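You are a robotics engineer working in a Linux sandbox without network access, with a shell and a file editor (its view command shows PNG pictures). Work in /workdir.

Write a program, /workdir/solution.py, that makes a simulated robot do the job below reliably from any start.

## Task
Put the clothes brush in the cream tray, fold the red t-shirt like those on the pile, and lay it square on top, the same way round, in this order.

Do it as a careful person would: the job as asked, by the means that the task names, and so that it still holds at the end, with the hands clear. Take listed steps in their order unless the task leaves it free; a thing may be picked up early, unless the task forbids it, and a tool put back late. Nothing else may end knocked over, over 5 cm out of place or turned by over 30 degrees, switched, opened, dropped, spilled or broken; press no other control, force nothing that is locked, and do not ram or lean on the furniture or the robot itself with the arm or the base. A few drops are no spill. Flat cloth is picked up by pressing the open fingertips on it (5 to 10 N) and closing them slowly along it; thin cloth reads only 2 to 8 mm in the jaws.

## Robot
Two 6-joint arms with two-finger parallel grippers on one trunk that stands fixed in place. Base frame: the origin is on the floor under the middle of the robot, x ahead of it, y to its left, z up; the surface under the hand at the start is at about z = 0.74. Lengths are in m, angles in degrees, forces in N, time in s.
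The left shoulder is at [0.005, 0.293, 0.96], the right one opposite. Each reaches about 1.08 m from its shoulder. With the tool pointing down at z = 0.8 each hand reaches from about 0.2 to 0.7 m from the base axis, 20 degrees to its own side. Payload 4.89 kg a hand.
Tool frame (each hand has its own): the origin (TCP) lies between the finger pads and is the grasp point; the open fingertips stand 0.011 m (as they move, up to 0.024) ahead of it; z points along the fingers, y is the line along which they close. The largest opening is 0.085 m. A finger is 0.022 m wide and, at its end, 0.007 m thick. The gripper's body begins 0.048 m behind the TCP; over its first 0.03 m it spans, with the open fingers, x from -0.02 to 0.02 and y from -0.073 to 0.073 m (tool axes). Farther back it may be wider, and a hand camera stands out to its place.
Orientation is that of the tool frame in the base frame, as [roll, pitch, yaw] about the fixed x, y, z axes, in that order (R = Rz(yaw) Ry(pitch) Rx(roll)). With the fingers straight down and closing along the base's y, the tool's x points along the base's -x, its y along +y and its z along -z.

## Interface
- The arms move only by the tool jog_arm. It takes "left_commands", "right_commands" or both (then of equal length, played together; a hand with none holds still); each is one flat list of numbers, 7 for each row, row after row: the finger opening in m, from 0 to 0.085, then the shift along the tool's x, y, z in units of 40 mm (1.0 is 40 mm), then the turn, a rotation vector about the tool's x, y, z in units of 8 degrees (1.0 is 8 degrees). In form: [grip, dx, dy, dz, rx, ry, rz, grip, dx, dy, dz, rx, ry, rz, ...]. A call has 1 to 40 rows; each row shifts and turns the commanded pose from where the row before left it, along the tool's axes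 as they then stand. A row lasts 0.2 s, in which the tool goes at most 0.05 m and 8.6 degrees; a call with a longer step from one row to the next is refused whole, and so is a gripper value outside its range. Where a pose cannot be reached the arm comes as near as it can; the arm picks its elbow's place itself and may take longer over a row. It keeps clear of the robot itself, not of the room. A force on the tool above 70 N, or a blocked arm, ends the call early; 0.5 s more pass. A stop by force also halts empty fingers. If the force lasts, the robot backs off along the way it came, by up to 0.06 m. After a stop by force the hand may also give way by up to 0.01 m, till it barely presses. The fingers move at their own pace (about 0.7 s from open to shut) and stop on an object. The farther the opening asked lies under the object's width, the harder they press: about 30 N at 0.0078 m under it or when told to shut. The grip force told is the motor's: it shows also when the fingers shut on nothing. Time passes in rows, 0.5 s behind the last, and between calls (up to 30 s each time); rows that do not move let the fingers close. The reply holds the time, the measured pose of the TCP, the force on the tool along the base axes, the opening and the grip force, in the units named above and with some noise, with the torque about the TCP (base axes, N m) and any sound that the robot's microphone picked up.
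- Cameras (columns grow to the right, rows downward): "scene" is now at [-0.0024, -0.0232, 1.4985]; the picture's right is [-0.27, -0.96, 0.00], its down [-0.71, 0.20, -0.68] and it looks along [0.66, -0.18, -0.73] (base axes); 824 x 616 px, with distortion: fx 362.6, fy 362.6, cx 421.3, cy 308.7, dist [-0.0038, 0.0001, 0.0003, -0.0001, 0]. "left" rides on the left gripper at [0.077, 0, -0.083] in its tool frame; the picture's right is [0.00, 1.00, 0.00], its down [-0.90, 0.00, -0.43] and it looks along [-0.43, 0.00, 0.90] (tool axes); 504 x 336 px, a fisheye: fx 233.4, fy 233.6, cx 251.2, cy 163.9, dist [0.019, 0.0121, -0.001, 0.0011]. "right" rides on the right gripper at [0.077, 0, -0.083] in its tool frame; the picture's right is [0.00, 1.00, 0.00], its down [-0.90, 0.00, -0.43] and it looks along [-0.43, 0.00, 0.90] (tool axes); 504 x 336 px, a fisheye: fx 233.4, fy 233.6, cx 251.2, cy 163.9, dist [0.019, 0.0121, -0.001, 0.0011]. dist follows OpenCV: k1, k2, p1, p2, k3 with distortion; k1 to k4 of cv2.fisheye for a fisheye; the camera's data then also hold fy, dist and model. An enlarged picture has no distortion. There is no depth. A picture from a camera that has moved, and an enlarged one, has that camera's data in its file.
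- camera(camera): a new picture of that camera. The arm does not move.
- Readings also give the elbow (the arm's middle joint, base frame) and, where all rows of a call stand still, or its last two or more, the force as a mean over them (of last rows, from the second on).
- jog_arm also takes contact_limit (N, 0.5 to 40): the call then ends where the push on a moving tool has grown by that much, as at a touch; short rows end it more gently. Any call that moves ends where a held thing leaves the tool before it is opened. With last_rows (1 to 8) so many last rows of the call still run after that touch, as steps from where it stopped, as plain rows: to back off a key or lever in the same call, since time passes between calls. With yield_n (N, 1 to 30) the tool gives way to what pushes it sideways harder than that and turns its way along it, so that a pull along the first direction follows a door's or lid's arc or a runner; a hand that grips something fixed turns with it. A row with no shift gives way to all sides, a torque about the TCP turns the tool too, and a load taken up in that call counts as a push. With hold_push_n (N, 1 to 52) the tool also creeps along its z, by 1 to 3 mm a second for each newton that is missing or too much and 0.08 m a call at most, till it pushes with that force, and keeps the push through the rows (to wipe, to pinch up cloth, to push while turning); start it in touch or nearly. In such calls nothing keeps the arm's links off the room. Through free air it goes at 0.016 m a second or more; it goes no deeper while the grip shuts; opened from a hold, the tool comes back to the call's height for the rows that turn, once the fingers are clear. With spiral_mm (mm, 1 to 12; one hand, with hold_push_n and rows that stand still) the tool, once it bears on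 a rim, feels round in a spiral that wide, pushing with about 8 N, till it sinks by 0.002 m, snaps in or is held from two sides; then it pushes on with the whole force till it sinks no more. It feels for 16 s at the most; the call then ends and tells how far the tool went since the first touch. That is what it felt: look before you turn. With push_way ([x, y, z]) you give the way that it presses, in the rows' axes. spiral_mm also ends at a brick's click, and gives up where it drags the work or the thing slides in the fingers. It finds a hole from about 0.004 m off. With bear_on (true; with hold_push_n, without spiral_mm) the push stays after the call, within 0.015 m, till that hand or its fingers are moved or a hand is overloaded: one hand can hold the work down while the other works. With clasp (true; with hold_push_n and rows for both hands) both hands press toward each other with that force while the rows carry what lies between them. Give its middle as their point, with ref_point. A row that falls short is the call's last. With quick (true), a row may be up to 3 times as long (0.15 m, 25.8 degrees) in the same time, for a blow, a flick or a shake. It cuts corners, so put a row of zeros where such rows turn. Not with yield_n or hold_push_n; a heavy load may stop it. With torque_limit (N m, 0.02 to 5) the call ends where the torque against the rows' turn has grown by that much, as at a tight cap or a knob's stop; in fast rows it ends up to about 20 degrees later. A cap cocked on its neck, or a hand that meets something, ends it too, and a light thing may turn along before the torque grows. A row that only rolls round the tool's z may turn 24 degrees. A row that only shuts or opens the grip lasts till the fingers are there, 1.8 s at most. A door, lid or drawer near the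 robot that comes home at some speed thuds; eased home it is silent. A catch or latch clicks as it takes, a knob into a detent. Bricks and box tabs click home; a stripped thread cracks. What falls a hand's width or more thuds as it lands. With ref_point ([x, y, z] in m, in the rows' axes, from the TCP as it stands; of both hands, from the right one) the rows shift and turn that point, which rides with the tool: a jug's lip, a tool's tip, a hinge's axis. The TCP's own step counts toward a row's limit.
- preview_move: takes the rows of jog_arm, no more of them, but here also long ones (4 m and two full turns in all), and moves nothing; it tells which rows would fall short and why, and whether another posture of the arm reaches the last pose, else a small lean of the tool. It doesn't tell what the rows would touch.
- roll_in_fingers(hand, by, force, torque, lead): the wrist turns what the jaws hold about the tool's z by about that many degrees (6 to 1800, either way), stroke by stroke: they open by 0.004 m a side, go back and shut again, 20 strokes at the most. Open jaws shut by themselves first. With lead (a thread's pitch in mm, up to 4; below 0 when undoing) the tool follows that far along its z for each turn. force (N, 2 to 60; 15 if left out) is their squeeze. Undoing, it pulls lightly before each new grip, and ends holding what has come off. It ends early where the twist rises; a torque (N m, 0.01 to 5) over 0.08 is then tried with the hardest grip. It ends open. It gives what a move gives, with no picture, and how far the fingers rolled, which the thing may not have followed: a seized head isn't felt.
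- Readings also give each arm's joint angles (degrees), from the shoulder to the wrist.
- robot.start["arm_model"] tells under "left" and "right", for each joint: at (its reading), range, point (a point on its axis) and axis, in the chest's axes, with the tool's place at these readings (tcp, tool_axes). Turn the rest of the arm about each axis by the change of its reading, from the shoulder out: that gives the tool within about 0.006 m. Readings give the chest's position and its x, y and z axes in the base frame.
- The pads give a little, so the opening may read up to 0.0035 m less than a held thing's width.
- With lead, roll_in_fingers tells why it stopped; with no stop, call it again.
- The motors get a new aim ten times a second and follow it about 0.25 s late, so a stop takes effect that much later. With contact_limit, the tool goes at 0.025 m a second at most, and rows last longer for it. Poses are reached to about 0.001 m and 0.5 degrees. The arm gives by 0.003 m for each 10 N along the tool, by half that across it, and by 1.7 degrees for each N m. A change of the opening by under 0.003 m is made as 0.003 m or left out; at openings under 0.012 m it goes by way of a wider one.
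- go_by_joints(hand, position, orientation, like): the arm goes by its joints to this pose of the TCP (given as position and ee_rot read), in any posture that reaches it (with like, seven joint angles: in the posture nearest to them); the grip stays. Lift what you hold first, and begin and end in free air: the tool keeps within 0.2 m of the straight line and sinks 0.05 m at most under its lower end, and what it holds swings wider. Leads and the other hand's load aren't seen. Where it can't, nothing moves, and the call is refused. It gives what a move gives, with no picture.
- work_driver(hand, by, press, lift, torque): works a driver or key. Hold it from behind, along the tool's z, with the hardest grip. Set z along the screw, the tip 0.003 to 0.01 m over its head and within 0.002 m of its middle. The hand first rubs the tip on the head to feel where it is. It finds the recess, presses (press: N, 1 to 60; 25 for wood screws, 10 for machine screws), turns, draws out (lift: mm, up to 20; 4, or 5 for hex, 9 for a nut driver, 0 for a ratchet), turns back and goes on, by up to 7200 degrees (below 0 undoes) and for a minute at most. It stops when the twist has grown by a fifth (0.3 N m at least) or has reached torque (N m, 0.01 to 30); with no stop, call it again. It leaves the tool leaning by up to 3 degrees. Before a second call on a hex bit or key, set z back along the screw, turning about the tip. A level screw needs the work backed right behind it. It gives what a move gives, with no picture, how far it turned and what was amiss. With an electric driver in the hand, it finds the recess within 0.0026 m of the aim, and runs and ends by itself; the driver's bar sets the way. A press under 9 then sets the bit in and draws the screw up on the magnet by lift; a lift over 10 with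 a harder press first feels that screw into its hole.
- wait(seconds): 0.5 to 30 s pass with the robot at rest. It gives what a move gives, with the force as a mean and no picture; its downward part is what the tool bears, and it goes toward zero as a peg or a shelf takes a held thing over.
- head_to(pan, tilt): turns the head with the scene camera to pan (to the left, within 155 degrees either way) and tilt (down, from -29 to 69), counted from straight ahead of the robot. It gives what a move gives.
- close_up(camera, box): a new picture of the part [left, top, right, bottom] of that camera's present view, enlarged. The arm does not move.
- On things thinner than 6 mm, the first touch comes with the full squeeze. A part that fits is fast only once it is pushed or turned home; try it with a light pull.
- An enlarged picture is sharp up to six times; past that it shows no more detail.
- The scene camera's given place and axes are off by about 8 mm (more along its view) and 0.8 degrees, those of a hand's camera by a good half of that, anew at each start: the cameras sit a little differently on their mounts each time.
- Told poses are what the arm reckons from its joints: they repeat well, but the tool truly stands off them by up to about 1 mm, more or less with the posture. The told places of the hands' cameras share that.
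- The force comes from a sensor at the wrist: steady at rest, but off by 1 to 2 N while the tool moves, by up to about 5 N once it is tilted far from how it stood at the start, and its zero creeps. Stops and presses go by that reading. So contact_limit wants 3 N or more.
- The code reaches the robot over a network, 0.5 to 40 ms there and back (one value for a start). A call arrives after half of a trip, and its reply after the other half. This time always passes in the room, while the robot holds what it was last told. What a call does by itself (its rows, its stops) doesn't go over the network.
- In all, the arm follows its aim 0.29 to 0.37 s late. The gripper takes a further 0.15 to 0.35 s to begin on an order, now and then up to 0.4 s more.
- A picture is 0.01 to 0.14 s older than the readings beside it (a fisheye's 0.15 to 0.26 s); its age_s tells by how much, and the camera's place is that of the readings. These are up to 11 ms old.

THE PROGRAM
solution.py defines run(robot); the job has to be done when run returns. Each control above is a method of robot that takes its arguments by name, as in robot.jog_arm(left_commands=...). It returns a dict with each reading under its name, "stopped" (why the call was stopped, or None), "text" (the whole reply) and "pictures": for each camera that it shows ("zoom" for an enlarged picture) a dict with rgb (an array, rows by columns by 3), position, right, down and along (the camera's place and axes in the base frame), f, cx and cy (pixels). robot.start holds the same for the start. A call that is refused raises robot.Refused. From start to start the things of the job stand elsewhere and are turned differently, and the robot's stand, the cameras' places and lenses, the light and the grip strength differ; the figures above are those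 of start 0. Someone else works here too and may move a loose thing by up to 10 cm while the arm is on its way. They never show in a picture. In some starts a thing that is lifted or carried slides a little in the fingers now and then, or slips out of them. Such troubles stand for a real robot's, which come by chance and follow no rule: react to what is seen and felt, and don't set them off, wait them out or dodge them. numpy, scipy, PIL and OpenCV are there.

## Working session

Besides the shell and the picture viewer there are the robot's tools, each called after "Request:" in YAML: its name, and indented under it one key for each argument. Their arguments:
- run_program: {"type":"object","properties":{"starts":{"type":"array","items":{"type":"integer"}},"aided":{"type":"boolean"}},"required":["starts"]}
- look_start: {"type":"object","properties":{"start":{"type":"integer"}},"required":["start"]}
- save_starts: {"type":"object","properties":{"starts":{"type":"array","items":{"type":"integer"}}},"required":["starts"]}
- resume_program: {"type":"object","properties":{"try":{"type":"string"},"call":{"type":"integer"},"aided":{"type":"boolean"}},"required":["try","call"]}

Start 0 reads:
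time: 0.0
left_position: [0.5572, 0.058, 1.0737]
left_ee_rot: [180.0, 0.0, 179.9]
left_wrist_force: [0.0, 0.0, 0.0]
left_moment: [0.0, 0.0, 0.0]
left_opening: 0.0853
left_grasp_force: 0.1
left_joint angles: [23.5, 15.3, 0.0, 82.6, 97.9, 90.0, 23.4]
left_elbow: [0.16, 0.3691, 1.37]
right_position: [0.5065, -0.4712, 1.0479]
right_ee_rot: [180.0, 0.0, 180.0]
right_wrist_force: [0.0, 0.0, 0.0]
right_moment: [0.0, 0.0, 0.0]
right_opening: 0.0853
right_grasp_force: 0.0
right_joint angles: [-23.9, -7.0, 0.0, 110.6, 103.6, 90.0, -23.9]
right_elbow: [0.015, -0.3932, 1.3819]
chest position: [-0.0, -0.0001, 0.9601]
chest axes: [[1.0, 0.0, 0.0], [0.0, 1.0, 0.0], [0.0, 0.0, 1.0]]
head pan, tilt: [-15.6, 47.1]
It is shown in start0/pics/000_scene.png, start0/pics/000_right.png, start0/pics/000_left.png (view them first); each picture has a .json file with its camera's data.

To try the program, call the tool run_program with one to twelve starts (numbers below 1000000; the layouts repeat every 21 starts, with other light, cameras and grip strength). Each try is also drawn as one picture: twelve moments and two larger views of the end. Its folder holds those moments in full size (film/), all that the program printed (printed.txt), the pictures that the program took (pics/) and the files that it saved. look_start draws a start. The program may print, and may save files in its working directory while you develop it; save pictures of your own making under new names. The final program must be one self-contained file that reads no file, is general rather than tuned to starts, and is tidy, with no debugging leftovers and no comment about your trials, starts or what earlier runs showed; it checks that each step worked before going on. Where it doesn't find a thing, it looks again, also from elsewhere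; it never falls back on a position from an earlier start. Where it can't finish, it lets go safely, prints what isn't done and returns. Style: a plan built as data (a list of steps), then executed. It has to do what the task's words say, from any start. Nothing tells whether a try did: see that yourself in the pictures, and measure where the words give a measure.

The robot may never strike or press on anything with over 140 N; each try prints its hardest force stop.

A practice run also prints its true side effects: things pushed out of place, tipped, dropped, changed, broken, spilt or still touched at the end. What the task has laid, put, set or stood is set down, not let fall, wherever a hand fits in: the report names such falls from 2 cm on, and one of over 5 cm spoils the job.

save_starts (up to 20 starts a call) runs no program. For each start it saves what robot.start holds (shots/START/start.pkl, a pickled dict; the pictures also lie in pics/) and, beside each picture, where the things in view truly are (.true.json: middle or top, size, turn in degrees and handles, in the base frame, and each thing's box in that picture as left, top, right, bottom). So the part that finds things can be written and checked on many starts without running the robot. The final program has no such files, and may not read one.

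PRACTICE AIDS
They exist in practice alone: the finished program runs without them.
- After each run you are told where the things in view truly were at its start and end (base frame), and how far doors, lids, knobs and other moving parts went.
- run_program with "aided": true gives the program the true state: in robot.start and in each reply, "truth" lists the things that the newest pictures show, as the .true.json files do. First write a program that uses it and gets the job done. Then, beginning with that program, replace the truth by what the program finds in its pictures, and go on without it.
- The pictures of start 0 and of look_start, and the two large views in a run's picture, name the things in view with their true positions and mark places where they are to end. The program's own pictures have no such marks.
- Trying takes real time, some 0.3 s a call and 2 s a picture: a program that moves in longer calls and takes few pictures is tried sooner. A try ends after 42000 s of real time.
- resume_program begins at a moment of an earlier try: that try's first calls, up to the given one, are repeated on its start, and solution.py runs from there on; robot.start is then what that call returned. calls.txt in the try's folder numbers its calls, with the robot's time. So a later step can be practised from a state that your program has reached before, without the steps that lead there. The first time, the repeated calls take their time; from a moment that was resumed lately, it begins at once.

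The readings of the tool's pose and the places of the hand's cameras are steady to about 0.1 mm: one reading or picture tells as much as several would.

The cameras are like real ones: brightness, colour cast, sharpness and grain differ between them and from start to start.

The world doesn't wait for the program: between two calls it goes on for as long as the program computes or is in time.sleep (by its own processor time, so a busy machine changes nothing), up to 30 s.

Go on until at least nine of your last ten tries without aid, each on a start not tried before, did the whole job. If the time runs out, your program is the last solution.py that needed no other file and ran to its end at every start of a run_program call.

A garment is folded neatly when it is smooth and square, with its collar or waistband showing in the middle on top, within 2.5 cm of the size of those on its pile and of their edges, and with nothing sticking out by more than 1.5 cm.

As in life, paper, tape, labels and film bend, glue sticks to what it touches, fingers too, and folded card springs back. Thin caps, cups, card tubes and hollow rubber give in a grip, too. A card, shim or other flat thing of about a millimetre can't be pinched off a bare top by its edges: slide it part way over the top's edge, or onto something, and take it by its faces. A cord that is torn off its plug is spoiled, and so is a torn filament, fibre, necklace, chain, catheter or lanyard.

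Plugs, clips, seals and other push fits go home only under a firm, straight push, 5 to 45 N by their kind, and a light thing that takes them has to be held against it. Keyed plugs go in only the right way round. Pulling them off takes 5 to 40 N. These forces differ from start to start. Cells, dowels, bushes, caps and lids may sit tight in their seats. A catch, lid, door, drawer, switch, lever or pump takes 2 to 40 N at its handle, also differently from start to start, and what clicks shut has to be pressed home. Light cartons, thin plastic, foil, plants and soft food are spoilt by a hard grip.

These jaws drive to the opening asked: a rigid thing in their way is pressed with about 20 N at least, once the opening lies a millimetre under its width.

```bash
cd /workdir; ls -laR . | head -50; cat start0/pics/*.json; nproc; free -g; python3 -c "import cv2, scipy, numpy; print(cv2.__version__, scipy.__version__, numpy.__version__)"; pip list 2>/dev/null
```

```text
.:
total 16
drwxr-xr-x  4 agent agent 4096 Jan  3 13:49 .
drwxr-xr-x 22 root  root  4096 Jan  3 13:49 ..
drwxr-xr-x  2 agent agent 4096 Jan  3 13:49 pics
drwxr-xr-x  3 agent agent 4096 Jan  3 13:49 start0

./pics:
total 8
drwxr-xr-x 2 agent agent 4096 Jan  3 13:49 .
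drwxr-xr-x 4 agent agent 4096 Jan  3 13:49 ..

./start0:
total 12
drwxr-xr-x 3 agent agent 4096 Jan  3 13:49 .
drwxr-xr-x 4 agent agent 4096 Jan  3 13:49 ..
drwxr-xr-x 2 agent agent 4096 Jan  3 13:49 pics

./start0/pics:
total 1084
drwxr-xr-x 2 agent agent   4096 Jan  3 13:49 .
drwxr-xr-x 3 agent agent   4096 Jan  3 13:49 ..
-rw-r--r-- 1 agent agent    269 Jan  1  1970 000_left.json
-rw-r--r-- 1 agent agent 224218 Jan  1  1970 000_left.png
-rw-r--r-- 1 agent agent    272 Jan  1  1970 000_right.json
-rw-r--r-- 1 agent agent 236164 Jan  1  1970 000_right.png
-rw-r--r-- 1 agent agent    279 Jan  1  1970 000_scene.json
-rw-r--r-- 1 agent agent 625637 Jan  1  1970 000_scene.png
{"position": [0.4803, 0.0599, 1.157], "right": [0.0009, 1.0, -0.0017], "down": [0.9035, -0.0001, 0.4287], "along": [0.4287, -0.002, -0.9035], "f": 233.4, "cx": 251.2, "cy": 163.9, "fy": 233.6, "dist": [0.019, 0.0121, -0.001, 0.0011], "model": "fisheye", "age_s": 0.203}{"position": [0.4291, -0.4717, 1.1323], "right": [-0.0002, 1.0, -0.0007], "down": [0.9032, 0.0005, 0.4293], "along": [0.4293, -0.0005, -0.9032], "f": 233.4, "cx": 251.2, "cy": 163.9, "fy": 233.6, "dist": [0.019, 0.0121, -0.001, 0.0011], "model": "fisheye", "age_s": 0.191}{"position": [-0.0024, -0.0232, 1.4985], "right": [-0.2683, -0.9633, 0.0], "down": [-0.7052, 0.1964, -0.6813], "along": [0.6563, -0.1828, -0.732], "f": 362.6, "cx": 421.3, "cy": 308.7, "fy": 362.6, "dist": [-0.0038, 0.0001, 0.0003, -0.0001, 0], "model": "radial", "age_s": 0.111}2
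               total        used        free      shared  buff/cache   available
Mem:               3           0           3           0           0           3
Swap:              0           0           0
4.12.0 1.16.1 2.3.5
```

View /workdir/start0/pics/000_scene.png

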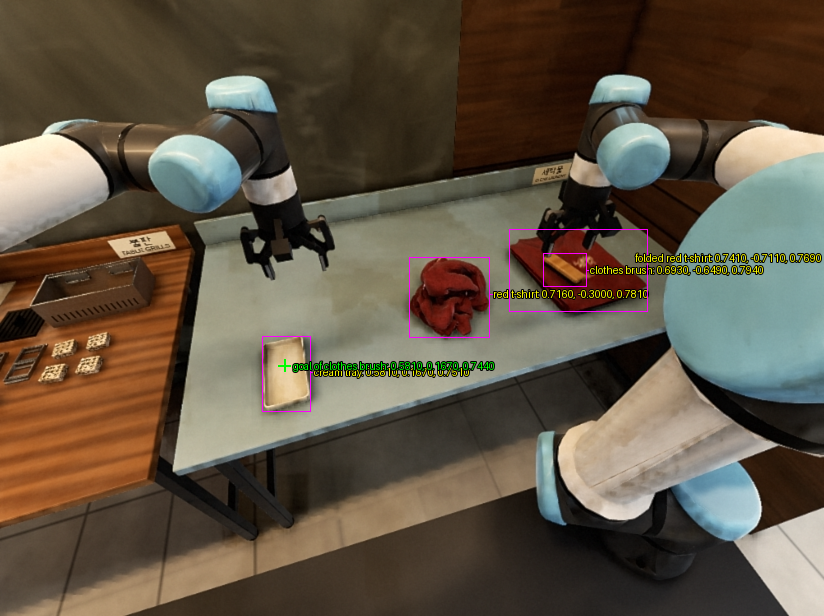

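View /workdir/start0/pics/000_right.png

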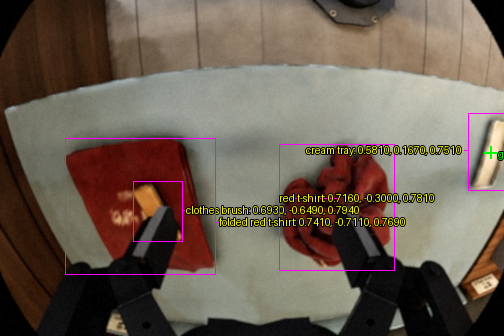

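View /workdir/start0/pics/000_left.png

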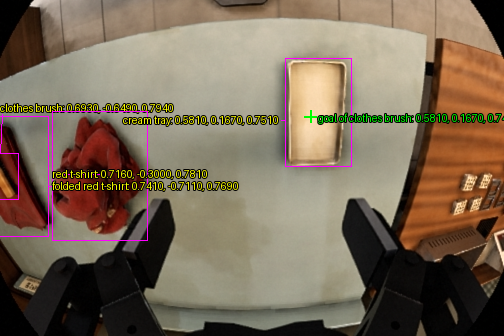

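Request:
save_starts:
  starts: [0,1,2,3,4,5,6,7,8,9,10,11,12,13,14,15,16,17,18,19]

```text
shots/0: start.pkl, pics/000_scene.true.json, pics/000_right.true.json, pics/000_left.true.json
shots/1: start.pkl, pics/000_scene.true.json, pics/000_right.true.json, pics/000_left.true.json
shots/2: start.pkl, pics/000_scene.true.json, pics/000_right.true.json, pics/000_left.true.json
shots/3: start.pkl, pics/000_scene.true.json, pics/000_right.true.json, pics/000_left.true.json
shots/4: start.pkl, pics/000_scene.true.json, pics/000_right.true.json, pics/000_left.true.json
shots/5: start.pkl, pics/000_scene.true.json, pics/000_right.true.json, pics/000_left.true.json
shots/6: start.pkl, pics/000_scene.true.json, pics/000_right.true.json, pics/000_left.true.json
shots/7: start.pkl, pics/000_scene.true.json, pics/000_right.true.json, pics/000_left.true.json
shots/8: start.pkl, pics/000_scene.true.json, pics/000_right.true.json, pics/000_left.true.json
shots/9: start.pkl, pics/000_scene.true.json, pics/000_right.true.json, pics/000_left.true.json
shots/10: start.pkl, pics/000_scene.true.json, pics/000_right.true.json, pics/000_left.true.json
shots/11: start.pkl, pics/000_scene.true.json, pics/000_right.true.json, pics/000_left.true.json
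shots/12: start.pkl, pics/000_scene.true.json, pics/000_right.true.json, pics/000_left.true.json
shots/13: start.pkl, pics/000_scene.true.json, pics/000_right.true.json, pics/000_left.true.json
shots/14: start.pkl, pics/000_scene.true.json, pics/000_right.true.json, pics/000_left.true.json
shots/15: start.pkl, pics/000_scene.true.json, pics/000_right.true.json, pics/000_left.true.json
shots/16: start.pkl, pics/000_scene.true.json, pics/000_right.true.json, pics/000_left.true.json
shots/17: start.pkl, pics/000_scene.true.json, pics/000_right.true.json, pics/000_left.true.json
shots/18: start.pkl, pics/000_scene.true.json, pics/000_right.true.json, pics/000_left.true.json
shots/19: start.pkl, pics/000_scene.true.json, pics/000_right.true.json, pics/000_left.true.json
```

Request:
look_start:
  start: 1

```text
time: 0.0
left_position: [0.5785, 0.3801, 1.0599]
left_ee_rot: [-180.0, 0.0, 180.0]
left_wrist_force: [0.0, 0.0, 0.0]
left_moment: [0.0, 0.0, 0.0]
left_opening: 0.0851
left_grasp_force: 0.0
left_joint angles: [-10.6, 2.6, 0.0, 99.6, 102.2, 90.0, -10.6]
left_elbow: [0.08, 0.4169, 1.3851]
right_position: [0.5274, -0.1896, 1.0888]
right_ee_rot: [-180.0, 0.0, 180.0]
right_wrist_force: [0.0, 0.0, 0.0]
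right_moment: [0.0, 0.0, 0.0]
right_opening: 0.0851
right_grasp_force: 0.0
right_joint angles: [11.3, 2.1, 0.0, 95.8, 97.9, 90.0, 11.4]
right_elbow: [0.073, -0.4098, 1.385]
chest position: [0.0003, 0.0001, 0.96]
chest axes: [[1.0, -0.0004, 0.0], [0.0004, 1.0, 0.0], [0.0, 0.0, 1.0]]
head pan, tilt: [-1.2, 44.9]
pictures: runs/002_start1/pics/000_scene.png, runs/002_start1/pics/000_right.png, runs/002_start1/pics/000_left.png
```

View /workdir/pics/m0.png

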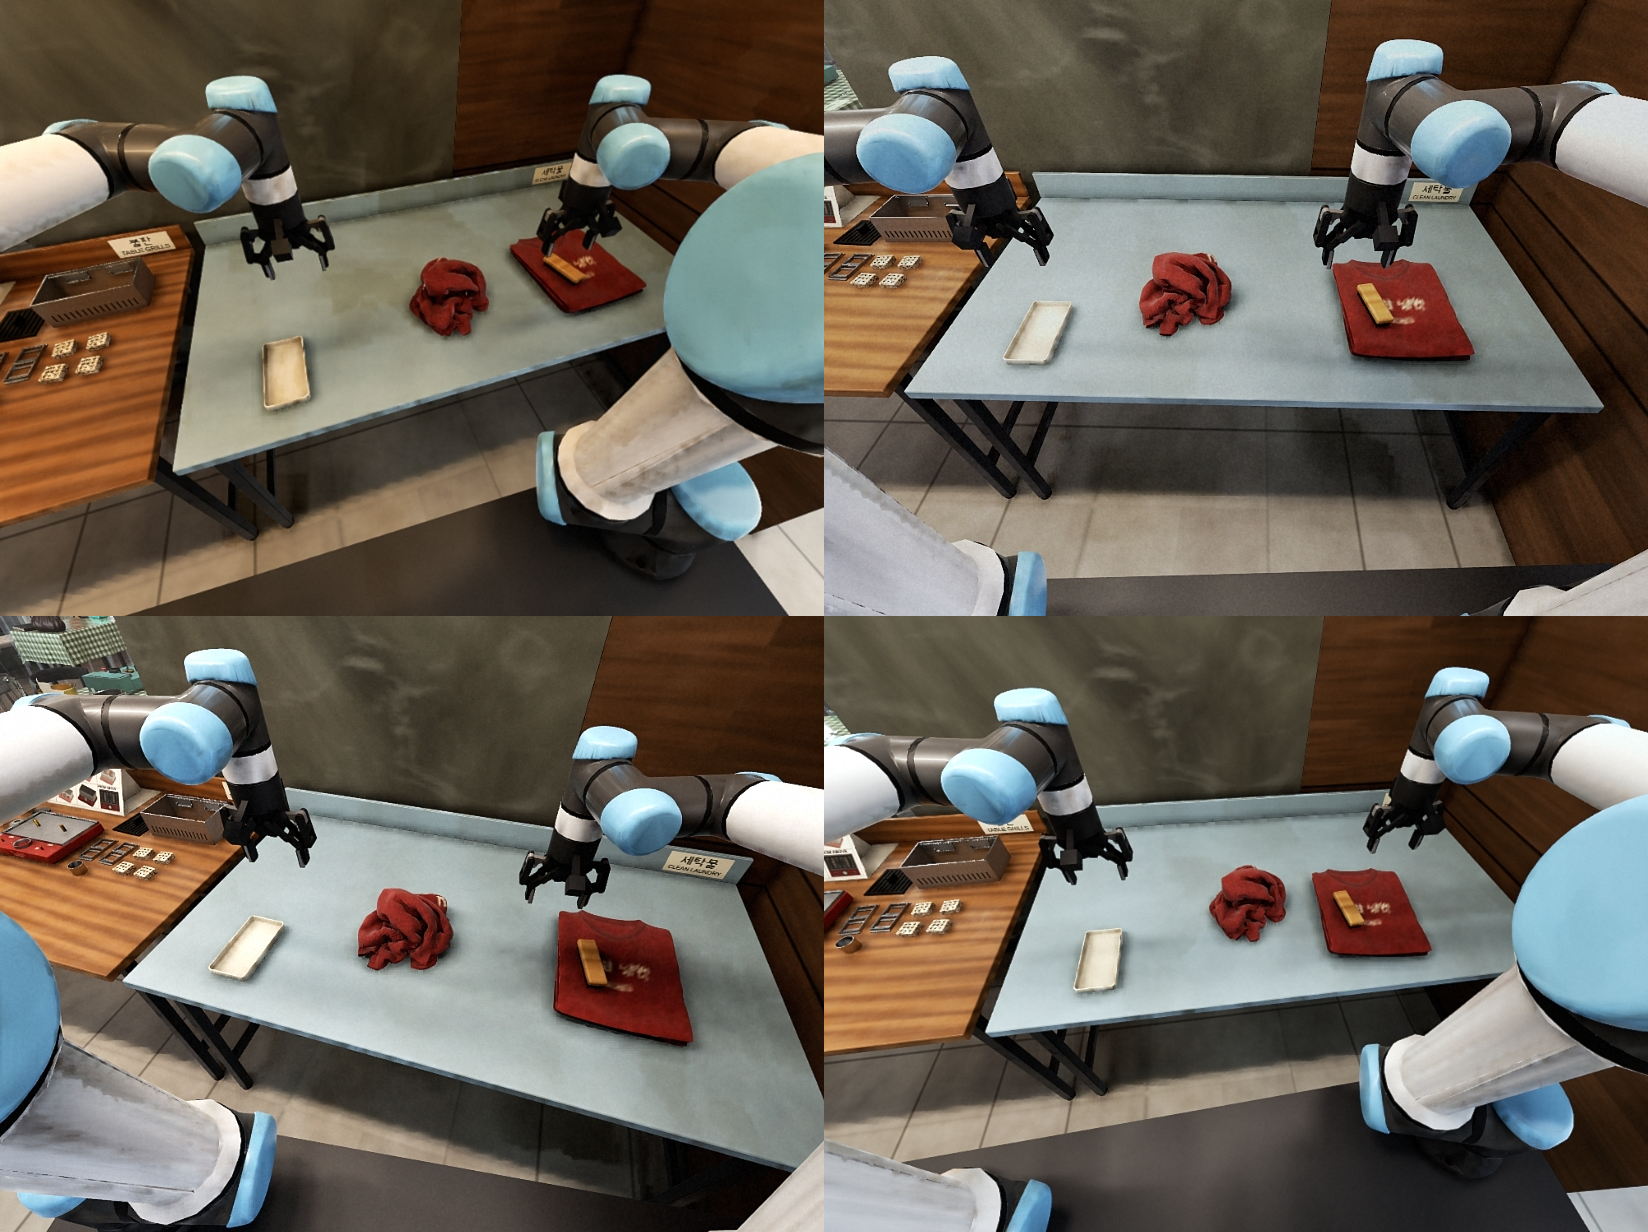

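```bash
cd /workdir; python3 -c "
import json
for i in range(20):
    T={}
    for c in ['scene','left','right']:
        for t in json.load(open(f'shots/{i}/pics/000_{c}.true.json'))['things']: T[t['name']]=t
    b=T['clothes brush'];tr=T['cream tray'];p=T['folded red t-shirt'];s=T['red t-shirt']
    print(i,'brush',b['centre'],b['size'],b['yaw'],'tray',tr['centre'],tr['yaw'],'pile',p['centre'],p['size'],p['yaw'], [k for k in T if k not in('clothes brush','cream tray','folded red t-shirt','red t-shirt','staff tray')])
    print('    shirt',s['centre'],s['top_z'],s['lies_open'],'neck',s['neck'],s['own_corners'])
"

```

```text
0 brush [0.693, -0.649, 0.794] [0.042, 0.13, 0.03] -73.0 tray [0.581, 0.167, 0.751] -88.0 pile [0.741, -0.711, 0.769] [0.286, 0.372, 0.02] -83.0 []
    shirt [0.716, -0.3, 0.781] 0.881 0.13 neck [0.853, -0.272, 0.749] [[0.573, -0.295, 0.742], [0.711, -0.282, 0.741], [0.653, -0.398, 0.743], [0.628, -0.243, 0.741]]
1 brush [0.723, -0.331, 0.794] [0.042, 0.13, 0.03] -80.0 tray [0.69, 0.476, 0.751] -93.0 pile [0.763, -0.399, 0.769] [0.286, 0.372, 0.02] -91.0 []
    shirt [0.809, 0.129, 0.781] 0.881 0.13 neck [0.948, 0.102, 0.749] [[0.68, 0.189, 0.742], [0.812, 0.147, 0.741], [0.714, 0.063, 0.743], [0.75, 0.215, 0.741]]
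2 brush [0.623, -0.282, 0.794] [0.042, 0.13, 0.03] -85.0 tray [0.577, 0.545, 0.751] -97.0 pile [0.673, -0.362, 0.749] [0.286, 0.372, 0.02] -99.0 []
    shirt [0.687, 0.154, 0.781] 0.881 0.13 neck [0.818, 0.104, 0.749] [[0.569, 0.235, 0.742], [0.692, 0.172, 0.741], [0.582, 0.105, 0.743], [0.643, 0.25, 0.741]]
3 brush [0.614, -0.428, 0.794] [0.042, 0.13, 0.03] -87.0 tray [0.578, 0.265, 0.751] -92.0 pile [0.661, -0.514, 0.749] [0.286, 0.372, 0.02] -100.0 []
    shirt [0.72, -0.159, 0.781] 0.881 0.13 neck [0.86, -0.144, 0.749] [[0.579, -0.14, 0.742], [0.717, -0.141, 0.741], [0.649, -0.25, 0.743], [0.638, -0.094, 0.741]]Traceback (most recent call last):
  File "<string>", line 7, in <module>
    b=T['clothes brush'];tr=T['cream tray'];p=T['folded red t-shirt'];s=T['red t-shirt']
                                              ~^^^^^^^^^^^^^^^^^^^^^^
KeyError: 'folded red t-shirt'
```

```bash
cd /workdir; python3 -c "
from PIL import Image
W=Image.new('RGB',(5*330,4*247))
for i in range(20):
    W.paste(Image.open(f'shots/{i}/pics/000_scene.png').resize((330,247),Image.LANCZOS),((i%5)*330,(i//5)*247))
W.save('pics/all.png')
"
```

```text
(no output)
```

View /workdir/pics/all.png

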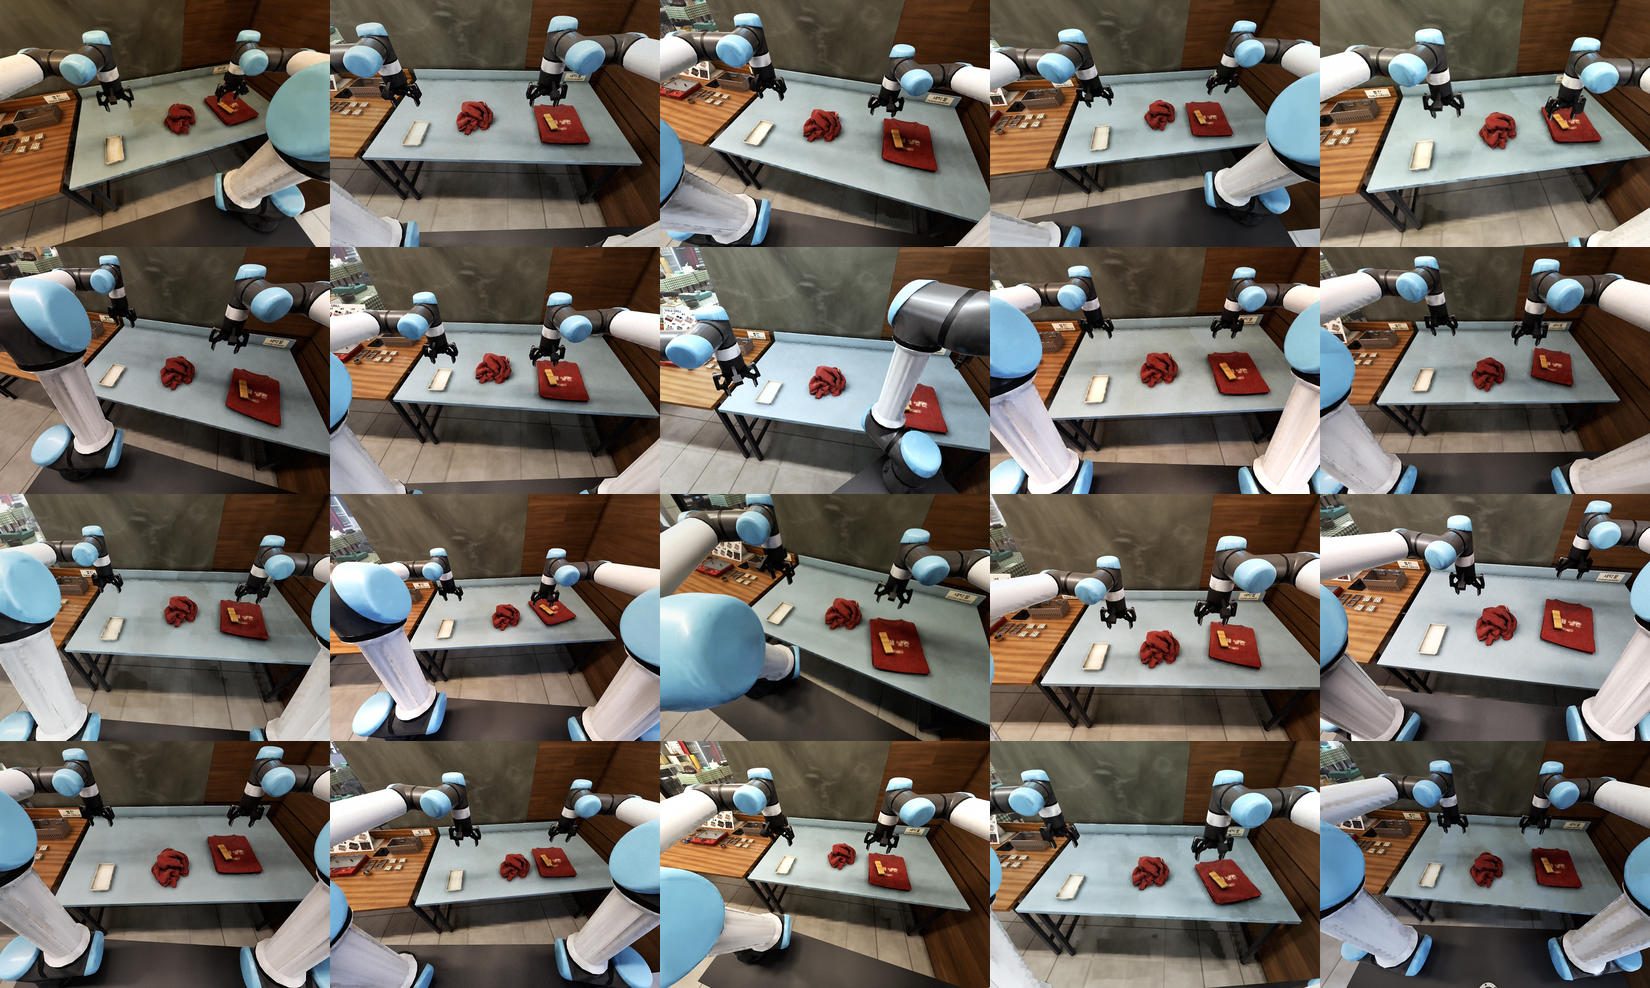

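```bash
cd /workdir; python3 -c "
import json,numpy as np
for i in range(20):
    T={}
    for c in ['scene','left','right']:
        for t in json.load(open(f'shots/{i}/pics/000_{c}.true.json'))['things']: T[t['name']]=t
    b=T.get('clothes brush',{});tr=T['cream tray'];p=[T[k] for k in T if k.startswith('folded')][0];s=T['red t-shirt']
    c=np.array(s['centre']);n=np.array(s['neck']); a=np.arctan2(*(n-c)[1::-1])
    R=np.array([[np.cos(a),np.sin(a)],[-np.sin(a),np.cos(a)]])
    print(i,'br',b.get('centre'),b.get('yaw'),'tray',tr['centre'][:2],tr['yaw'],'pile',p['centre'],p['yaw'],'shirt',s['centre'],s['top_z'],round(np.degrees(a)), np.round((np.array(s['own_corners'])[:,:2]-c[:2])@R.T,2).tolist()[:2], [k for k in T if k not in('clothes brush','cream tray','folded red t-shirt','red t-shirt','staff tray')])
"

```

```text
0 br [0.693, -0.649, 0.794] -73.0 tray [0.581, 0.167] -88.0 pile [0.741, -0.711, 0.769] -83.0 shirt [0.716, -0.3, 0.781] 0.881 12 [[-0.14, 0.03], [-0.0, 0.02]] []
1 br [0.723, -0.331, 0.794] -80.0 tray [0.69, 0.476] -93.0 pile [0.763, -0.399, 0.769] -91.0 shirt [0.809, 0.129, 0.781] 0.881 -11 [[-0.14, 0.03], [-0.0, 0.02]] []
2 br [0.623, -0.282, 0.794] -85.0 tray [0.577, 0.545] -97.0 pile [0.673, -0.362, 0.749] -99.0 shirt [0.687, 0.154, 0.781] 0.881 -21 [[-0.14, 0.03], [-0.0, 0.02]] []
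3 br [0.614, -0.428, 0.794] -87.0 tray [0.578, 0.265] -92.0 pile [0.661, -0.514, 0.749] -100.0 shirt [0.72, -0.159, 0.781] 0.881 6 [[-0.14, 0.03], [-0.0, 0.02]] []Traceback (most recent call last):
  File "<string>", line 7, in <module>
    b=T.get('clothes brush',{});tr=T['cream tray'];p=[T[k] for k in T if k.startswith('folded')][0];s=T['red t-shirt']
                                                     ~~~~~~~~~~~~~~~~~~~~~~~~~~~~~~~~~~~~~~~~~~~^^^
IndexError: list index out of range
```

```bash
cd /workdir; cat shots/4/pics/000_scene.true.json; echo; python3 -c "
import json,numpy as np
for i in range(20):
    T={}
    for c in ['scene','left','right']:
        for t in json.load(open(f'shots/{i}/pics/000_{c}.true.json'))['things']: T[t['name']]=t
    b=T.get('clothes brush',{});tr=T['cream tray'];p=T.get('folded red t-shirt',{});s=T['red t-shirt']
    c=np.array(s['centre']);n=np.array(s['neck']); a=np.arctan2(*(n-c)[1::-1])
    R=np.array([[np.cos(a),np.sin(a)],[-np.sin(a),np.cos(a)]])
    print(i,'br',b.get('centre'),b.get('yaw'),'tray',tr['centre'][:2],tr['yaw'],'pile',p.get('centre'),p.get('yaw'),'shirt',s['centre'],s['top_z'],round(np.degrees(a)), np.round((np.array(s['own_corners'])[:,:2]-c[:2])@R.T,2).tolist()[:2], [k for k in T if k not in('clothes brush','cream tray','folded red t-shirt','red t-shirt','staff tray')])
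"

```

```text
{"time_s": 0.0, "things": [{"name": "clothes brush", "centre": [0.791, -0.489, 0.794], "size": [0.042, 0.13, 0.03], "yaw": -80.0, "tilt": 0, "foot_top_z": [0.779, 0.809], "box": [581, 284, 622, 325]}, {"name": "staff tray", "top": [0.623, 0.334, 0.744], "size": [0.094, 0.184], "yaw": -85.0}, {"name": "red t-shirt", "centre": [0.784, -0.099, 0.781], "corners": [[0.747, 0.015, 0.747], [0.638, -0.108, 0.753], [0.81, -0.21, 0.769], [0.917, -0.052, 0.742]], "top_z": 0.881, "own_corners": [[0.641, -0.106, 0.742], [0.777, -0.082, 0.741], [0.73, -0.202, 0.743], [0.691, -0.049, 0.741]], "lies_open": 0.13, "neck": [0.919, -0.059, 0.749], "box": [397, 279, 491, 371]}, {"name": "cream tray", "centre": [0.623, 0.334, 0.751], "size": [0.1, 0.19, 0.022], "yaw": -85.0, "tilt": 0, "foot_top_z": [0.74, 0.762], "box": [223, 349, 283, 427]}]}
0 br [0.693, -0.649, 0.794] -73.0 tray [0.581, 0.167] -88.0 pile [0.741, -0.711, 0.769] -83.0 shirt [0.716, -0.3, 0.781] 0.881 12 [[-0.14, 0.03], [-0.0, 0.02]] []
1 br [0.723, -0.331, 0.794] -80.0 tray [0.69, 0.476] -93.0 pile [0.763, -0.399, 0.769] -91.0 shirt [0.809, 0.129, 0.781] 0.881 -11 [[-0.14, 0.03], [-0.0, 0.02]] []
2 br [0.623, -0.282, 0.794] -85.0 tray [0.577, 0.545] -97.0 pile [0.673, -0.362, 0.749] -99.0 shirt [0.687, 0.154, 0.781] 0.881 -21 [[-0.14, 0.03], [-0.0, 0.02]] []
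3 br [0.614, -0.428, 0.794] -87.0 tray [0.578, 0.265] -92.0 pile [0.661, -0.514, 0.749] -100.0 shirt [0.72, -0.159, 0.781] 0.881 6 [[-0.14, 0.03], [-0.0, 0.02]] []
4 br [0.791, -0.489, 0.794] -80.0 tray [0.623, 0.334] -85.0 pile None None shirt [0.784, -0.099, 0.781] 0.881 17 [[-0.14, 0.03], [-0.0, 0.02]] []
5 br [0.608, -0.27, 0.794] -90.0 tray [0.552, 0.564] -91.0 pile [0.649, -0.353, 0.749] -104.0 shirt [0.681, 0.138, 0.781] 0.881 9 [[-0.14, 0.04], [-0.0, 0.02]] []
6 br [0.698, -0.329, 0.794] -87.0 tray [0.748, 0.369] -96.0 pile [0.744, -0.414, 0.749] -101.0 shirt [0.818, 0.013, 0.781] 0.881 -33 [[-0.14, 0.03], [-0.0, 0.02]] []
7 br [0.319, -0.737, 0.794] -124.0 tray [0.831, -0.143] -132.0 pile [0.304, -0.833, 0.749] -138.0 shirt [0.698, -0.491, 0.781] 0.881 -51 [[-0.14, 0.04], [-0.0, 0.02]] []
8 br [0.658, -0.372, 0.794] -76.0 tray [0.553, 0.391] -86.0 pile [0.72, -0.444, 0.749] -89.0 shirt [0.704, 0.03, 0.781] 0.881 -14 [[-0.14, 0.04], [-0.0, 0.02]] []
9 br [0.743, -0.421, 0.794] -97.0 tray [0.615, 0.416] -89.0 pile None None shirt [0.665, -0.023, 0.781] 0.881 4 [[-0.14, 0.03], [-0.0, 0.02]] []
10 br [0.804, -0.356, 0.794] -88.0 tray [0.676, 0.414] -90.0 pile [0.848, -0.439, 0.749] -101.0 shirt [0.862, -0.019, 0.781] 0.881 -2 [[-0.14, 0.03], [-0.0, 0.02]] []
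11 br [0.849, -0.331, 0.794] -56.0 tray [0.643, 0.474] -84.0 pile [0.912, -0.376, 0.769] -67.0 shirt [0.786, 0.006, 0.781] 0.881 -2 [[-0.14, 0.03], [-0.0, 0.02]] []
12 br [0.518, -0.048, 0.794] -60.0 tray [0.47, 0.646] -87.0 pile [0.594, -0.099, 0.749] -73.0 shirt [0.643, 0.243, 0.781] 0.881 -4 [[-0.14, 0.03], [-0.0, 0.02]] []
13 br [0.743, -0.393, 0.794] -95.0 tray [0.651, 0.353] -91.0 pile None None shirt [0.703, -0.018, 0.781] 0.881 -13 [[-0.14, 0.04], [-0.0, 0.02]] []
14 br [0.612, -0.324, 0.794] -93.0 tray [0.454, 0.354] -91.0 pile [0.648, -0.406, 0.749] -106.0 shirt [0.578, 0.013, 0.781] 0.881 -7 [[-0.14, 0.03], [-0.0, 0.02]] []
15 br [0.709, -0.316, 0.794] -74.0 tray [0.512, 0.416] -85.0 pile [0.774, -0.386, 0.749] -88.0 shirt [0.605, 0.022, 0.781] 0.881 21 [[-0.14, 0.04], [-0.0, 0.02]] []
16 br [0.748, -0.393, 0.794] -77.0 tray [0.592, 0.309] -84.0 pile [0.809, -0.469, 0.749] -90.0 shirt [0.714, -0.145, 0.781] 0.881 -15 [[-0.14, 0.04], [-0.0, 0.02]] []
17 br [0.733, -0.137, 0.794] -75.0 tray [0.608, 0.577] -83.0 pile [0.797, -0.209, 0.749] -88.0 shirt [0.825, 0.163, 0.781] 0.881 16 [[-0.14, 0.03], [-0.0, 0.02]] []
18 br [0.675, -0.393, 0.794] -70.0 tray [0.726, 0.48] -96.0 pile None None shirt [0.8, -0.007, 0.781] 0.881 -20 [[-0.14, 0.04], [-0.0, 0.02]] []
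19 br [0.57, -0.381, 0.794] -82.0 tray [0.502, 0.41] -94.0 pile [0.625, -0.458, 0.749] -95.0 shirt [0.559, 0.029, 0.781] 0.881 17 [[-0.14, 0.04], [-0.0, 0.02]] []
```

```bash
mkdir -p /workdir/dev; cd /workdir; cat > dev/lib0.py <<'EOF'
import time
import numpy as np
import cv2
from scipy.spatial.transform import Rotation as Rot

HANDS = ("left", "right")


def rot_of(rpy):
    return Rot.from_euler("xyz", rpy, degrees=True)


def down(yaw=0.0, lean=0.0, lean_dir=0.0):
    """Fingers down, turned by yaw; the tips lean by `lean` towards the heading lean_dir."""
    a = np.radians(lean_dir)
    tilt = Rot.from_rotvec(np.radians(lean) * np.array([np.sin(a), -np.cos(a), 0.0]))
    return tilt * rot_of([180, 0, 180 + yaw])


class Bot:
    def __init__(self, robot):
        self.r = robot
        self.s = robot.start
        self.grip = {h: (0.0 if self.s[h + "_grasp_force"] > 5 else float(np.clip(self.s[h + "_opening"], 0, 0.085))) for h in HANDS}

    def pos(self, h):
        return np.array(self.s[h + "_position"], float)

    def rot(self, h):
        return rot_of(self.s[h + "_ee_rot"])

    def force(self, h):
        return np.array(self.s[h + "_wrist_force"], float)

    def rows(self, h, poses, p=None, R=None):
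        p = self.pos(h) if p is None else p
        R = self.rot(h) if R is None else R
        out = []
        for q, Q, g in poses:
            d = R.inv().apply(np.asarray(q) - p) / 0.04
            w = np.degrees((R.inv() * Q).as_rotvec()) / 8
            out += [float(g), *map(float, d), *map(float, w)]
            p, R = np.asarray(q), Q
        return out

    def play(self, tracks, **kw):
        n = len(next(iter(tracks.values())))
        for i in range(0, n, 40):
            args = {h + "_commands": self.rows(h, t[i:i + 40]) for h, t in tracks.items()}
            self.s = self.r.jog_arm(**args, **kw)
            for h, t in tracks.items():
                self.grip[h] = t[min(n, i + 40) - 1][2]
            if self.s["stopped"]:
                print("STOPPED", self.s["stopped"])
                break
        return self.s

    def path(self, legs, step=0.04, turn=8.0):
        """legs: list of {hand: (pos|None, rot|None, grip|None)} (optional 'step', 'n')."""
        hands = [h for h in HANDS if any(h in l for l in legs)]
        cur = {h: (self.pos(h), self.rot(h), self.grip[h]) for h in hands}
        tr = {h: [] for h in hands}
        for l in legs:
            goal = {}
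            n = l.get("n", 1)
            for h in hands:
                g = tuple(l.get(h, ())) + (None,) * 3
                goal[h] = tuple(c if x is None else x for c, x in zip(cur[h], g))
                n = max(n, int(np.ceil(np.linalg.norm(np.asarray(goal[h][0]) - cur[h][0]) / l.get("step", step) - 1e-6)),
                        int(np.ceil(np.degrees((cur[h][1].inv() * goal[h][1]).magnitude()) / turn - 1e-6)))
            for h in hands:
                p, R, g0 = cur[h]
                q, Q, g = goal[h]
                w = (R.inv() * Q).as_rotvec()
                for k in range(1, n + 1):
                    f = k / n
                    tr[h].append((p + f * (np.asarray(q) - p), R * Rot.from_rotvec(f * w), g0 + f * (g - g0) if l.get("ramp") else g))
                cur[h] = (np.asarray(q, float), Q, g)
        return tr

    def go(self, *legs, step=0.04, turn=8.0, **kw):
        return self.play(self.path(legs, step, turn), **kw)

    def pic(self, cam):
        self.s = self.r.camera(camera=cam)
        return self.s["pictures"][cam]

    def zoom(self, cam, box):
        self.s = self.r.close_up(camera=cam, box=[int(v) for v in box])
        return self.s["pictures"]["zoom"]

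    def head(self, pan, tilt):
        self.s = self.r.head_to(pan=float(pan), tilt=float(tilt))
        return self.s

    def show(self, tag=""):
        s = self.s
        print(tag, "t", s["time"], *[f"| {h[0]} {s[h+'_position']} {s[h+'_ee_rot']} F{s[h+'_wrist_force']} o{s[h+'_opening']} g{s[h+'_grasp_force']}" for h in HANDS])


def project(pic, P):
    P = np.asarray(P, float)
    d = P - pic["position"]
    x, y, z = d @ pic["right"], d @ pic["down"], d @ pic["along"]
    k = pic.get("dist")
    if pic.get("model") == "fisheye":
        r = np.hypot(x, y) + 1e-12
        t = np.arctan2(r, z)
        t2 = t * t
        s = t * (1 + t2 * (k[0] + t2 * (k[1] + t2 * (k[2] + t2 * k[3])))) / r
        a, b = x * s, y * s
    else:
        z = np.maximum(z, 1e-3)
        a, b = x / z, y / z
        if k is not None:
            r2 = np.minimum(a * a + b * b, 9)
            s = 1 + r2 * (k[0] + r2 * (k[1] + r2 * k[4]))
            a, b = a * s + 2 * k[2] * a * b + k[3] * (r2 + 2 * a * a), b * s + k[2] * (r2 + 2 * b * b) + 2 * k[3] * a * b
    return np.stack([pic["cx"] + pic["f"] * a, pic["cy"] + pic.get("fy", pic["f"]) * b], -1)


def truth(s, name):
    for t in s.get("truth", []):
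        if t["name"] == name:
            return t
EOF
cat > dev/mk.sh <<'EOF'
#!/bin/bash
cd /workdir; cat dev/lib0.py "$@" > solution.py
EOF
chmod +x dev/mk.sh
cat > dev/e1.py <<'EOF'

def run(robot):
    b = Bot(robot)
    t0 = time.time()
    print(robot.start["truth"])
    heap = np.array(truth(b.s, "red t-shirt")["centre"])
    pile = np.array(truth(b.s, "folded red t-shirt")["centre"])
    s = b.go({"left": ([0.45, 0.6, 1.1],), "right": ([0.45, -0.7, 1.1],)})
    print(s.keys(), s["pictures"].keys(), s["text"])
    p = b.pic("scene")
    for c in (heap, pile):
        u = project(p, c)
        z = b.zoom("scene", [u[0] - 90, u[1] - 68, u[0] + 90, u[1] + 68])
        print({k: (v if k != "rgb" else v.shape) for k, v in z.items()})
    b.go({"left": (heap + [-0.02, 0, 0.3], down(0, 25, 180))})
    b.show()
    b.pic("left")
    z = b.zoom("left", [126, 30, 378, 220])
    print({k: (v if k != "rgb" else v.shape) for k, v in z.items()})
    b.go({"left": (heap + [0.1, 0, 0.25], down(0, 45, 180))})
    b.show()
    z = b.zoom("left", [126, 30, 378, 220])
    b.go({"left": ([0.45, 0.6, 1.1], down())})
    b.go({"right": (pile + [0.05, 0, 0.3], down(0, 25, 180))})
    z = b.zoom("right", [100, 0, 404, 230])
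    b.show()
    print(time.time() - t0)
EOF
dev/mk.sh dev/e1.py
```

```text
(no output)
```

Request:
run_program:
  starts: [8]
  aided: true

```text
start 8: the program crashed; ended at 3 s after 4 calls; force stops 0; side effects: none; picture: runs/003_start8/film.png
truly, at the start (base frame, m): clothes brush middle [0.658, -0.372, 0.794], turned -76.0 degrees; staff tray top [0.553, 0.391, 0.744], turned -86.0 degrees; red t-shirt middle [0.704, 0.03, 0.781], its own corners (two of the hem, then the upper outer ends) [[0.578, 0.097, 0.742], [0.707, 0.048, 0.741], [0.606, -0.031, 0.743], [0.649, 0.12, 0.741]], the middle of its top edge [0.841, -0.003, 0.749], 13% lying open; folded red t-shirt middle [0.702, -0.436, 0.769], turned -87.0 degrees; folded red t-shirt middle [0.72, -0.444, 0.749], turned -89.0 degrees; cream tray middle [0.553, 0.391, 0.751], turned -86.0 degrees
truly, at the end (base frame, m): clothes brush middle [0.658, -0.372, 0.794], turned -76.0 degrees; staff tray top [0.553, 0.391, 0.744], turned -86.0 degrees; red t-shirt middle [0.704, 0.03, 0.781], its own corners (two of the hem, then the upper outer ends) [[0.578, 0.097, 0.742], [0.707, 0.048, 0.741], [0.606, -0.031, 0.743], [0.649, 0.12, 0.741]], the middle of its top edge [0.841, -0.003, 0.749], 13% lying open; cream tray middle [0.553, 0.391, 0.751], turned -86.0 degrees
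ight_grasp_force', 'right_joint angles', 'right_elbow', "left joints allow a turn about the tool's z of", "right joints allow a turn about the tool's z of", 'chest position', 'chest axes', 'head pan, tilt', 'truth', 'pictures']) dict_keys([]) time: 3.1
left_position: [0.4502, 0.6, 1.1]
left_ee_rot: [-179.8, 0.2, -180.0]
left_wrist_force: [0.0, -0.4, -0.4]
left_moment: [0.03, -0.04, -0.01]
left_opening: 0.0852
left_grasp_force: 0.0
left_joint angles: [-43.1, -11.2, 0.0, 106.3, 95.1, 89.8, -43.1]
left_elbow: [0.004, 0.3581, 1.377]
right_position: [0.4501, -0.7001, 1.1014]
right_ee_rot: [179.9, 0.1, -180.0]
right_wrist_force: [0.6, 0.8, 0.3]
right_moment: [-0.11, 0.09, 0.02]
right_opening: 0.0852
right_grasp_force: 0.1
right_joint angles: [-51.9, -3.8, 0.0, 99.8, 95.9, 89.9, -51.9]
right_elbow: [0.0481, -0.393, 1.384]
left joints allow a turn about the tool's z of: [130.0, -210.0]
right joints allow a turn about the tool's z of: [220.0, -120.0]
chest position: [0.0002, 0.0001, 0.9599]
chest axes: [[1.0, 0.0, 0.0], [0.0, 1.0, -0.0001], [0.0, 0.0001, 1.0]]
head pan, tilt: [1.7, 47.2]
{'position': array([6.0000e-04, 2.5000e-03, 1.4984e+00]), 'right': array([ 0.0294, -0.9996,  0.    ]), 'down': array([-0.7329, -0.0216, -0.68  ]), 'along': array([ 0.6797,  0.02  , -0.7332]), 'f': 1794.7, 'cx': 426.8, 'cy': 359.4, 'age_s': 0.026, 'rgb': (613, 824, 3)}
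{'position': array([6.0000e-04, 2.4000e-03, 1.4984e+00]), 'right': array([ 2.940e-02, -9.996e-01, -1.000e-04]), 'down': array([-0.7329, -0.0215, -0.68  ]), 'along': array([ 0.6797,  0.0201, -0.7332]), 'f': 1791.4, 'cx': -407.1, 'cy': 323.6, 'age_s': 0.043, 'rgb': (613, 824, 3)}
Traceback (most recent call last):
  File "solution.py", line 140, in run
    b.go({"left": (heap + [-0.02, 0, 0.3], down(0, 25, 180))})
    ~~~~^^^^^^^^^^^^^^^^^^^^^^^^^^^^^^^^^^^^^^^^^^^^^^^^^^^^^^
  File "solution.py", line 82, in go
    return self.play(self.path(legs, step, turn), **kw)
                     ~~~~~~~~~^^^^^^^^^^^^^^^^^^
  File "solution.py", line 61, in path
    cur = {h: (self.pos(h), self.rot(h), self.grip[h]) for h in hands}
               ~~~~~~~~^^^
  File "solution.py", line 27, in pos
    return np.array(self.s[h + "_position"], float)
                    ~~~~~~^^^^^^^^^^^^^^^^^
KeyError: 'left_position'
```

```bash
cd /workdir; python3 - <<'EOF'
s=open('dev/lib0.py').read()
s=s.replace('''        self.s = self.r.camera(camera=cam)
        return self.s["pictures"][cam]''','''        self.last = self.r.camera(camera=cam)
        return self.last["pictures"][cam]''')
s=s.replace('''        self.s = self.r.close_up(camera=cam, box=[int(v) for v in box])
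        return self.s["pictures"]["zoom"]''','''        self.last = self.r.close_up(camera=cam, box=[int(v) for v in box])
        return self.last["pictures"]["zoom"]''')
open('dev/lib0.py','w').write(s)
s=open('dev/e1.py').read()
s=s.replace('''    print(s.keys(), s["pictures"].keys(), s["text"])\n''','').replace('''    print(robot.start["truth"])\n''','')
s=s.replace('''    p = b.pic("scene")\n''','''    p = b.pic("scene")\n    print(b.last.keys(), b.last["text"])\n''')
open('dev/e1.py','w').write(s)
EOF
dev/mk.sh dev/e1.py
```

```text
(no output)
```

Request:
run_program:
  starts: [8]
  aided: true

```text
start 8: the program ran to its end; ended at 15 s after 12 calls; force stops 0; side effects: none; picture: runs/004_start8/film.png
truly, at the start (base frame, m): clothes brush middle [0.658, -0.372, 0.794], turned -76.0 degrees; staff tray top [0.553, 0.391, 0.744], turned -86.0 degrees; red t-shirt middle [0.704, 0.03, 0.781], its own corners (two of the hem, then the upper outer ends) [[0.578, 0.097, 0.742], [0.707, 0.048, 0.741], [0.606, -0.031, 0.743], [0.649, 0.12, 0.741]], the middle of its top edge [0.841, -0.003, 0.749], 13% lying open; folded red t-shirt middle [0.702, -0.436, 0.769], turned -87.0 degrees; folded red t-shirt middle [0.72, -0.444, 0.749], turned -89.0 degrees; cream tray middle [0.553, 0.391, 0.751], turned -86.0 degrees
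truly, at the end (base frame, m): clothes brush middle [0.658, -0.372, 0.794], turned -76.0 degrees; staff tray top [0.553, 0.391, 0.744], turned -86.0 degrees; red t-shirt middle [0.704, 0.03, 0.781], its own corners (two of the hem, then the upper outer ends) [[0.578, 0.097, 0.742], [0.707, 0.048, 0.741], [0.606, -0.031, 0.743], [0.649, 0.12, 0.741]], the middle of its top edge [0.841, -0.003, 0.749], 13% lying open; folded red t-shirt middle [0.702, -0.436, 0.769], turned -87.0 degrees; folded red t-shirt middle [0.72, -0.444, 0.749], turned -89.0 degrees; cream tray middle [0.553, 0.391, 0.751], turned -86.0 degrees
dict_keys(['stopped', 'text', 'taken', 'truth', 'pictures']) taken
{'position': array([6.0000e-04, 2.5000e-03, 1.4984e+00]), 'right': array([ 0.0294, -0.9996,  0.    ]), 'down': array([-0.7329, -0.0216, -0.68  ]), 'along': array([ 0.6797,  0.02  , -0.7332]), 'f': 1794.7, 'cx': 426.8, 'cy': 359.4, 'age_s': 0.049, 'rgb': (613, 824, 3)}
{'position': array([6.0000e-04, 2.4000e-03, 1.4984e+00]), 'right': array([ 2.940e-02, -9.996e-01, -1.000e-04]), 'down': array([-0.7329, -0.0215, -0.68  ]), 'along': array([ 0.6797,  0.0201, -0.7332]), 'f': 1791.4, 'cx': -407.1, 'cy': 323.6, 'age_s': 0.033, 'rgb': (613, 824, 3)}
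 t 7.1 | l [0.6834, 0.0302, 1.0792] [179.7, -24.8, 179.9] F[2.6, -1.2, 0.1] o0.0852 g0.0 | r [0.4504, -0.7006, 1.1012] [-179.9, 0.0, 179.9] F[-0.2, -0.2, 0.1] o0.0852 g0.1
{'position': array([0.6482, 0.0316, 1.1865]), 'right': array([0.0051, 1.    , 0.0025]), 'down': array([ 0.9999, -0.0052,  0.0111]), 'along': array([ 0.0111,  0.0025, -0.9999]), 'f': 375.1, 'cx': 249.8, 'cy': 335.1, 'age_s': 0.226, 'rgb': (504, 504, 3)}
 t 8.1 | l [0.6856, 0.0309, 1.0779] [179.8, -25.3, 179.9] F[3.0, -1.4, 0.3] o0.0852 g0.1 | r [0.4506, -0.7005, 1.1011] [-180.0, 0.0, 179.9] F[0.1, -0.1, 0.0] o0.0852 g0.0
 t 15.3 | l [0.4481, 0.5994, 1.0986] [-179.9, -0.1, -179.7] F[0.4, -0.5, 0.0] o0.0852 g0.1 | r [0.7525, -0.4345, 1.0678] [179.9, -25.1, -179.7] F[-0.2, 0.5, -1.0] o0.0852 g0.0
12.085535049438477
```

```bash
cd /workdir; ls runs/004_start8 runs/004_start8/*/; cat runs/004_start8/calls.txt | cut -c1-200
cat > dev/mont.py <<'EOF'
import sys
from PIL import Image, ImageDraw
out, cols, w = sys.argv[1], int(sys.argv[2]), int(sys.argv[3])
ims=[Image.open(f).convert('RGB') for f in sys.argv[4:]]
ims=[i.resize((w,int(i.height*w/i.width)),Image.LANCZOS) for i in ims]
h=max(i.height for i in ims)
W=Image.new('RGB',(cols*w,h*((len(ims)+cols-1)//cols)))
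for k,(i,f) in enumerate(zip(ims,sys.argv[4:])):
    W.paste(i,((k%cols)*w,(k//cols)*h))
    ImageDraw.Draw(W).text(((k%cols)*w+3,(k//cols)*h+2),'/'.join(f.split('/')[-3:])[-45:].replace('runs/','').replace('.png','').replace('.jpg',''),fill=(255,255,0))
W.save(out)
EOF
python3 dev/mont.py pics/m.png 2 760 runs/004_start8/pics/*zoom*.png
```

```text
runs/004_start8:
calls.txt
film
film.png
pics
printed.txt
solution.py

runs/004_start8/film/:
00_0s.png
01_0s.png
02_3s.png
03_3s.png
04_3s.png
05_3s.png
06_12s.png
07_12s.png
08_12s.png
09_12s.png
10_15s.png
11_15s.png

runs/004_start8/pics/:
000_left.json
000_left.png
000_right.json
000_right.png
000_scene.json
000_scene.png
002_scene.json
002_scene.png
003_zoom.json
003_zoom.png
004_zoom.json
004_zoom.png
006_left.json
006_left.png
007_zoom.json
007_zoom.png
009_zoom.json
009_zoom.png
013_zoom.json
013_zoom.png
1 3.1 s jog_arm
2 3.1 s camera
3 3.1 s close_up
4 3.2 s close_up
5 7.1 s jog_arm
6 7.2 s camera
7 7.2 s close_up
8 8.1 s jog_arm
9 8.1 s close_up
10 12.3 s jog_arm
11 15.3 s jog_arm
12 15.3 s close_up
```

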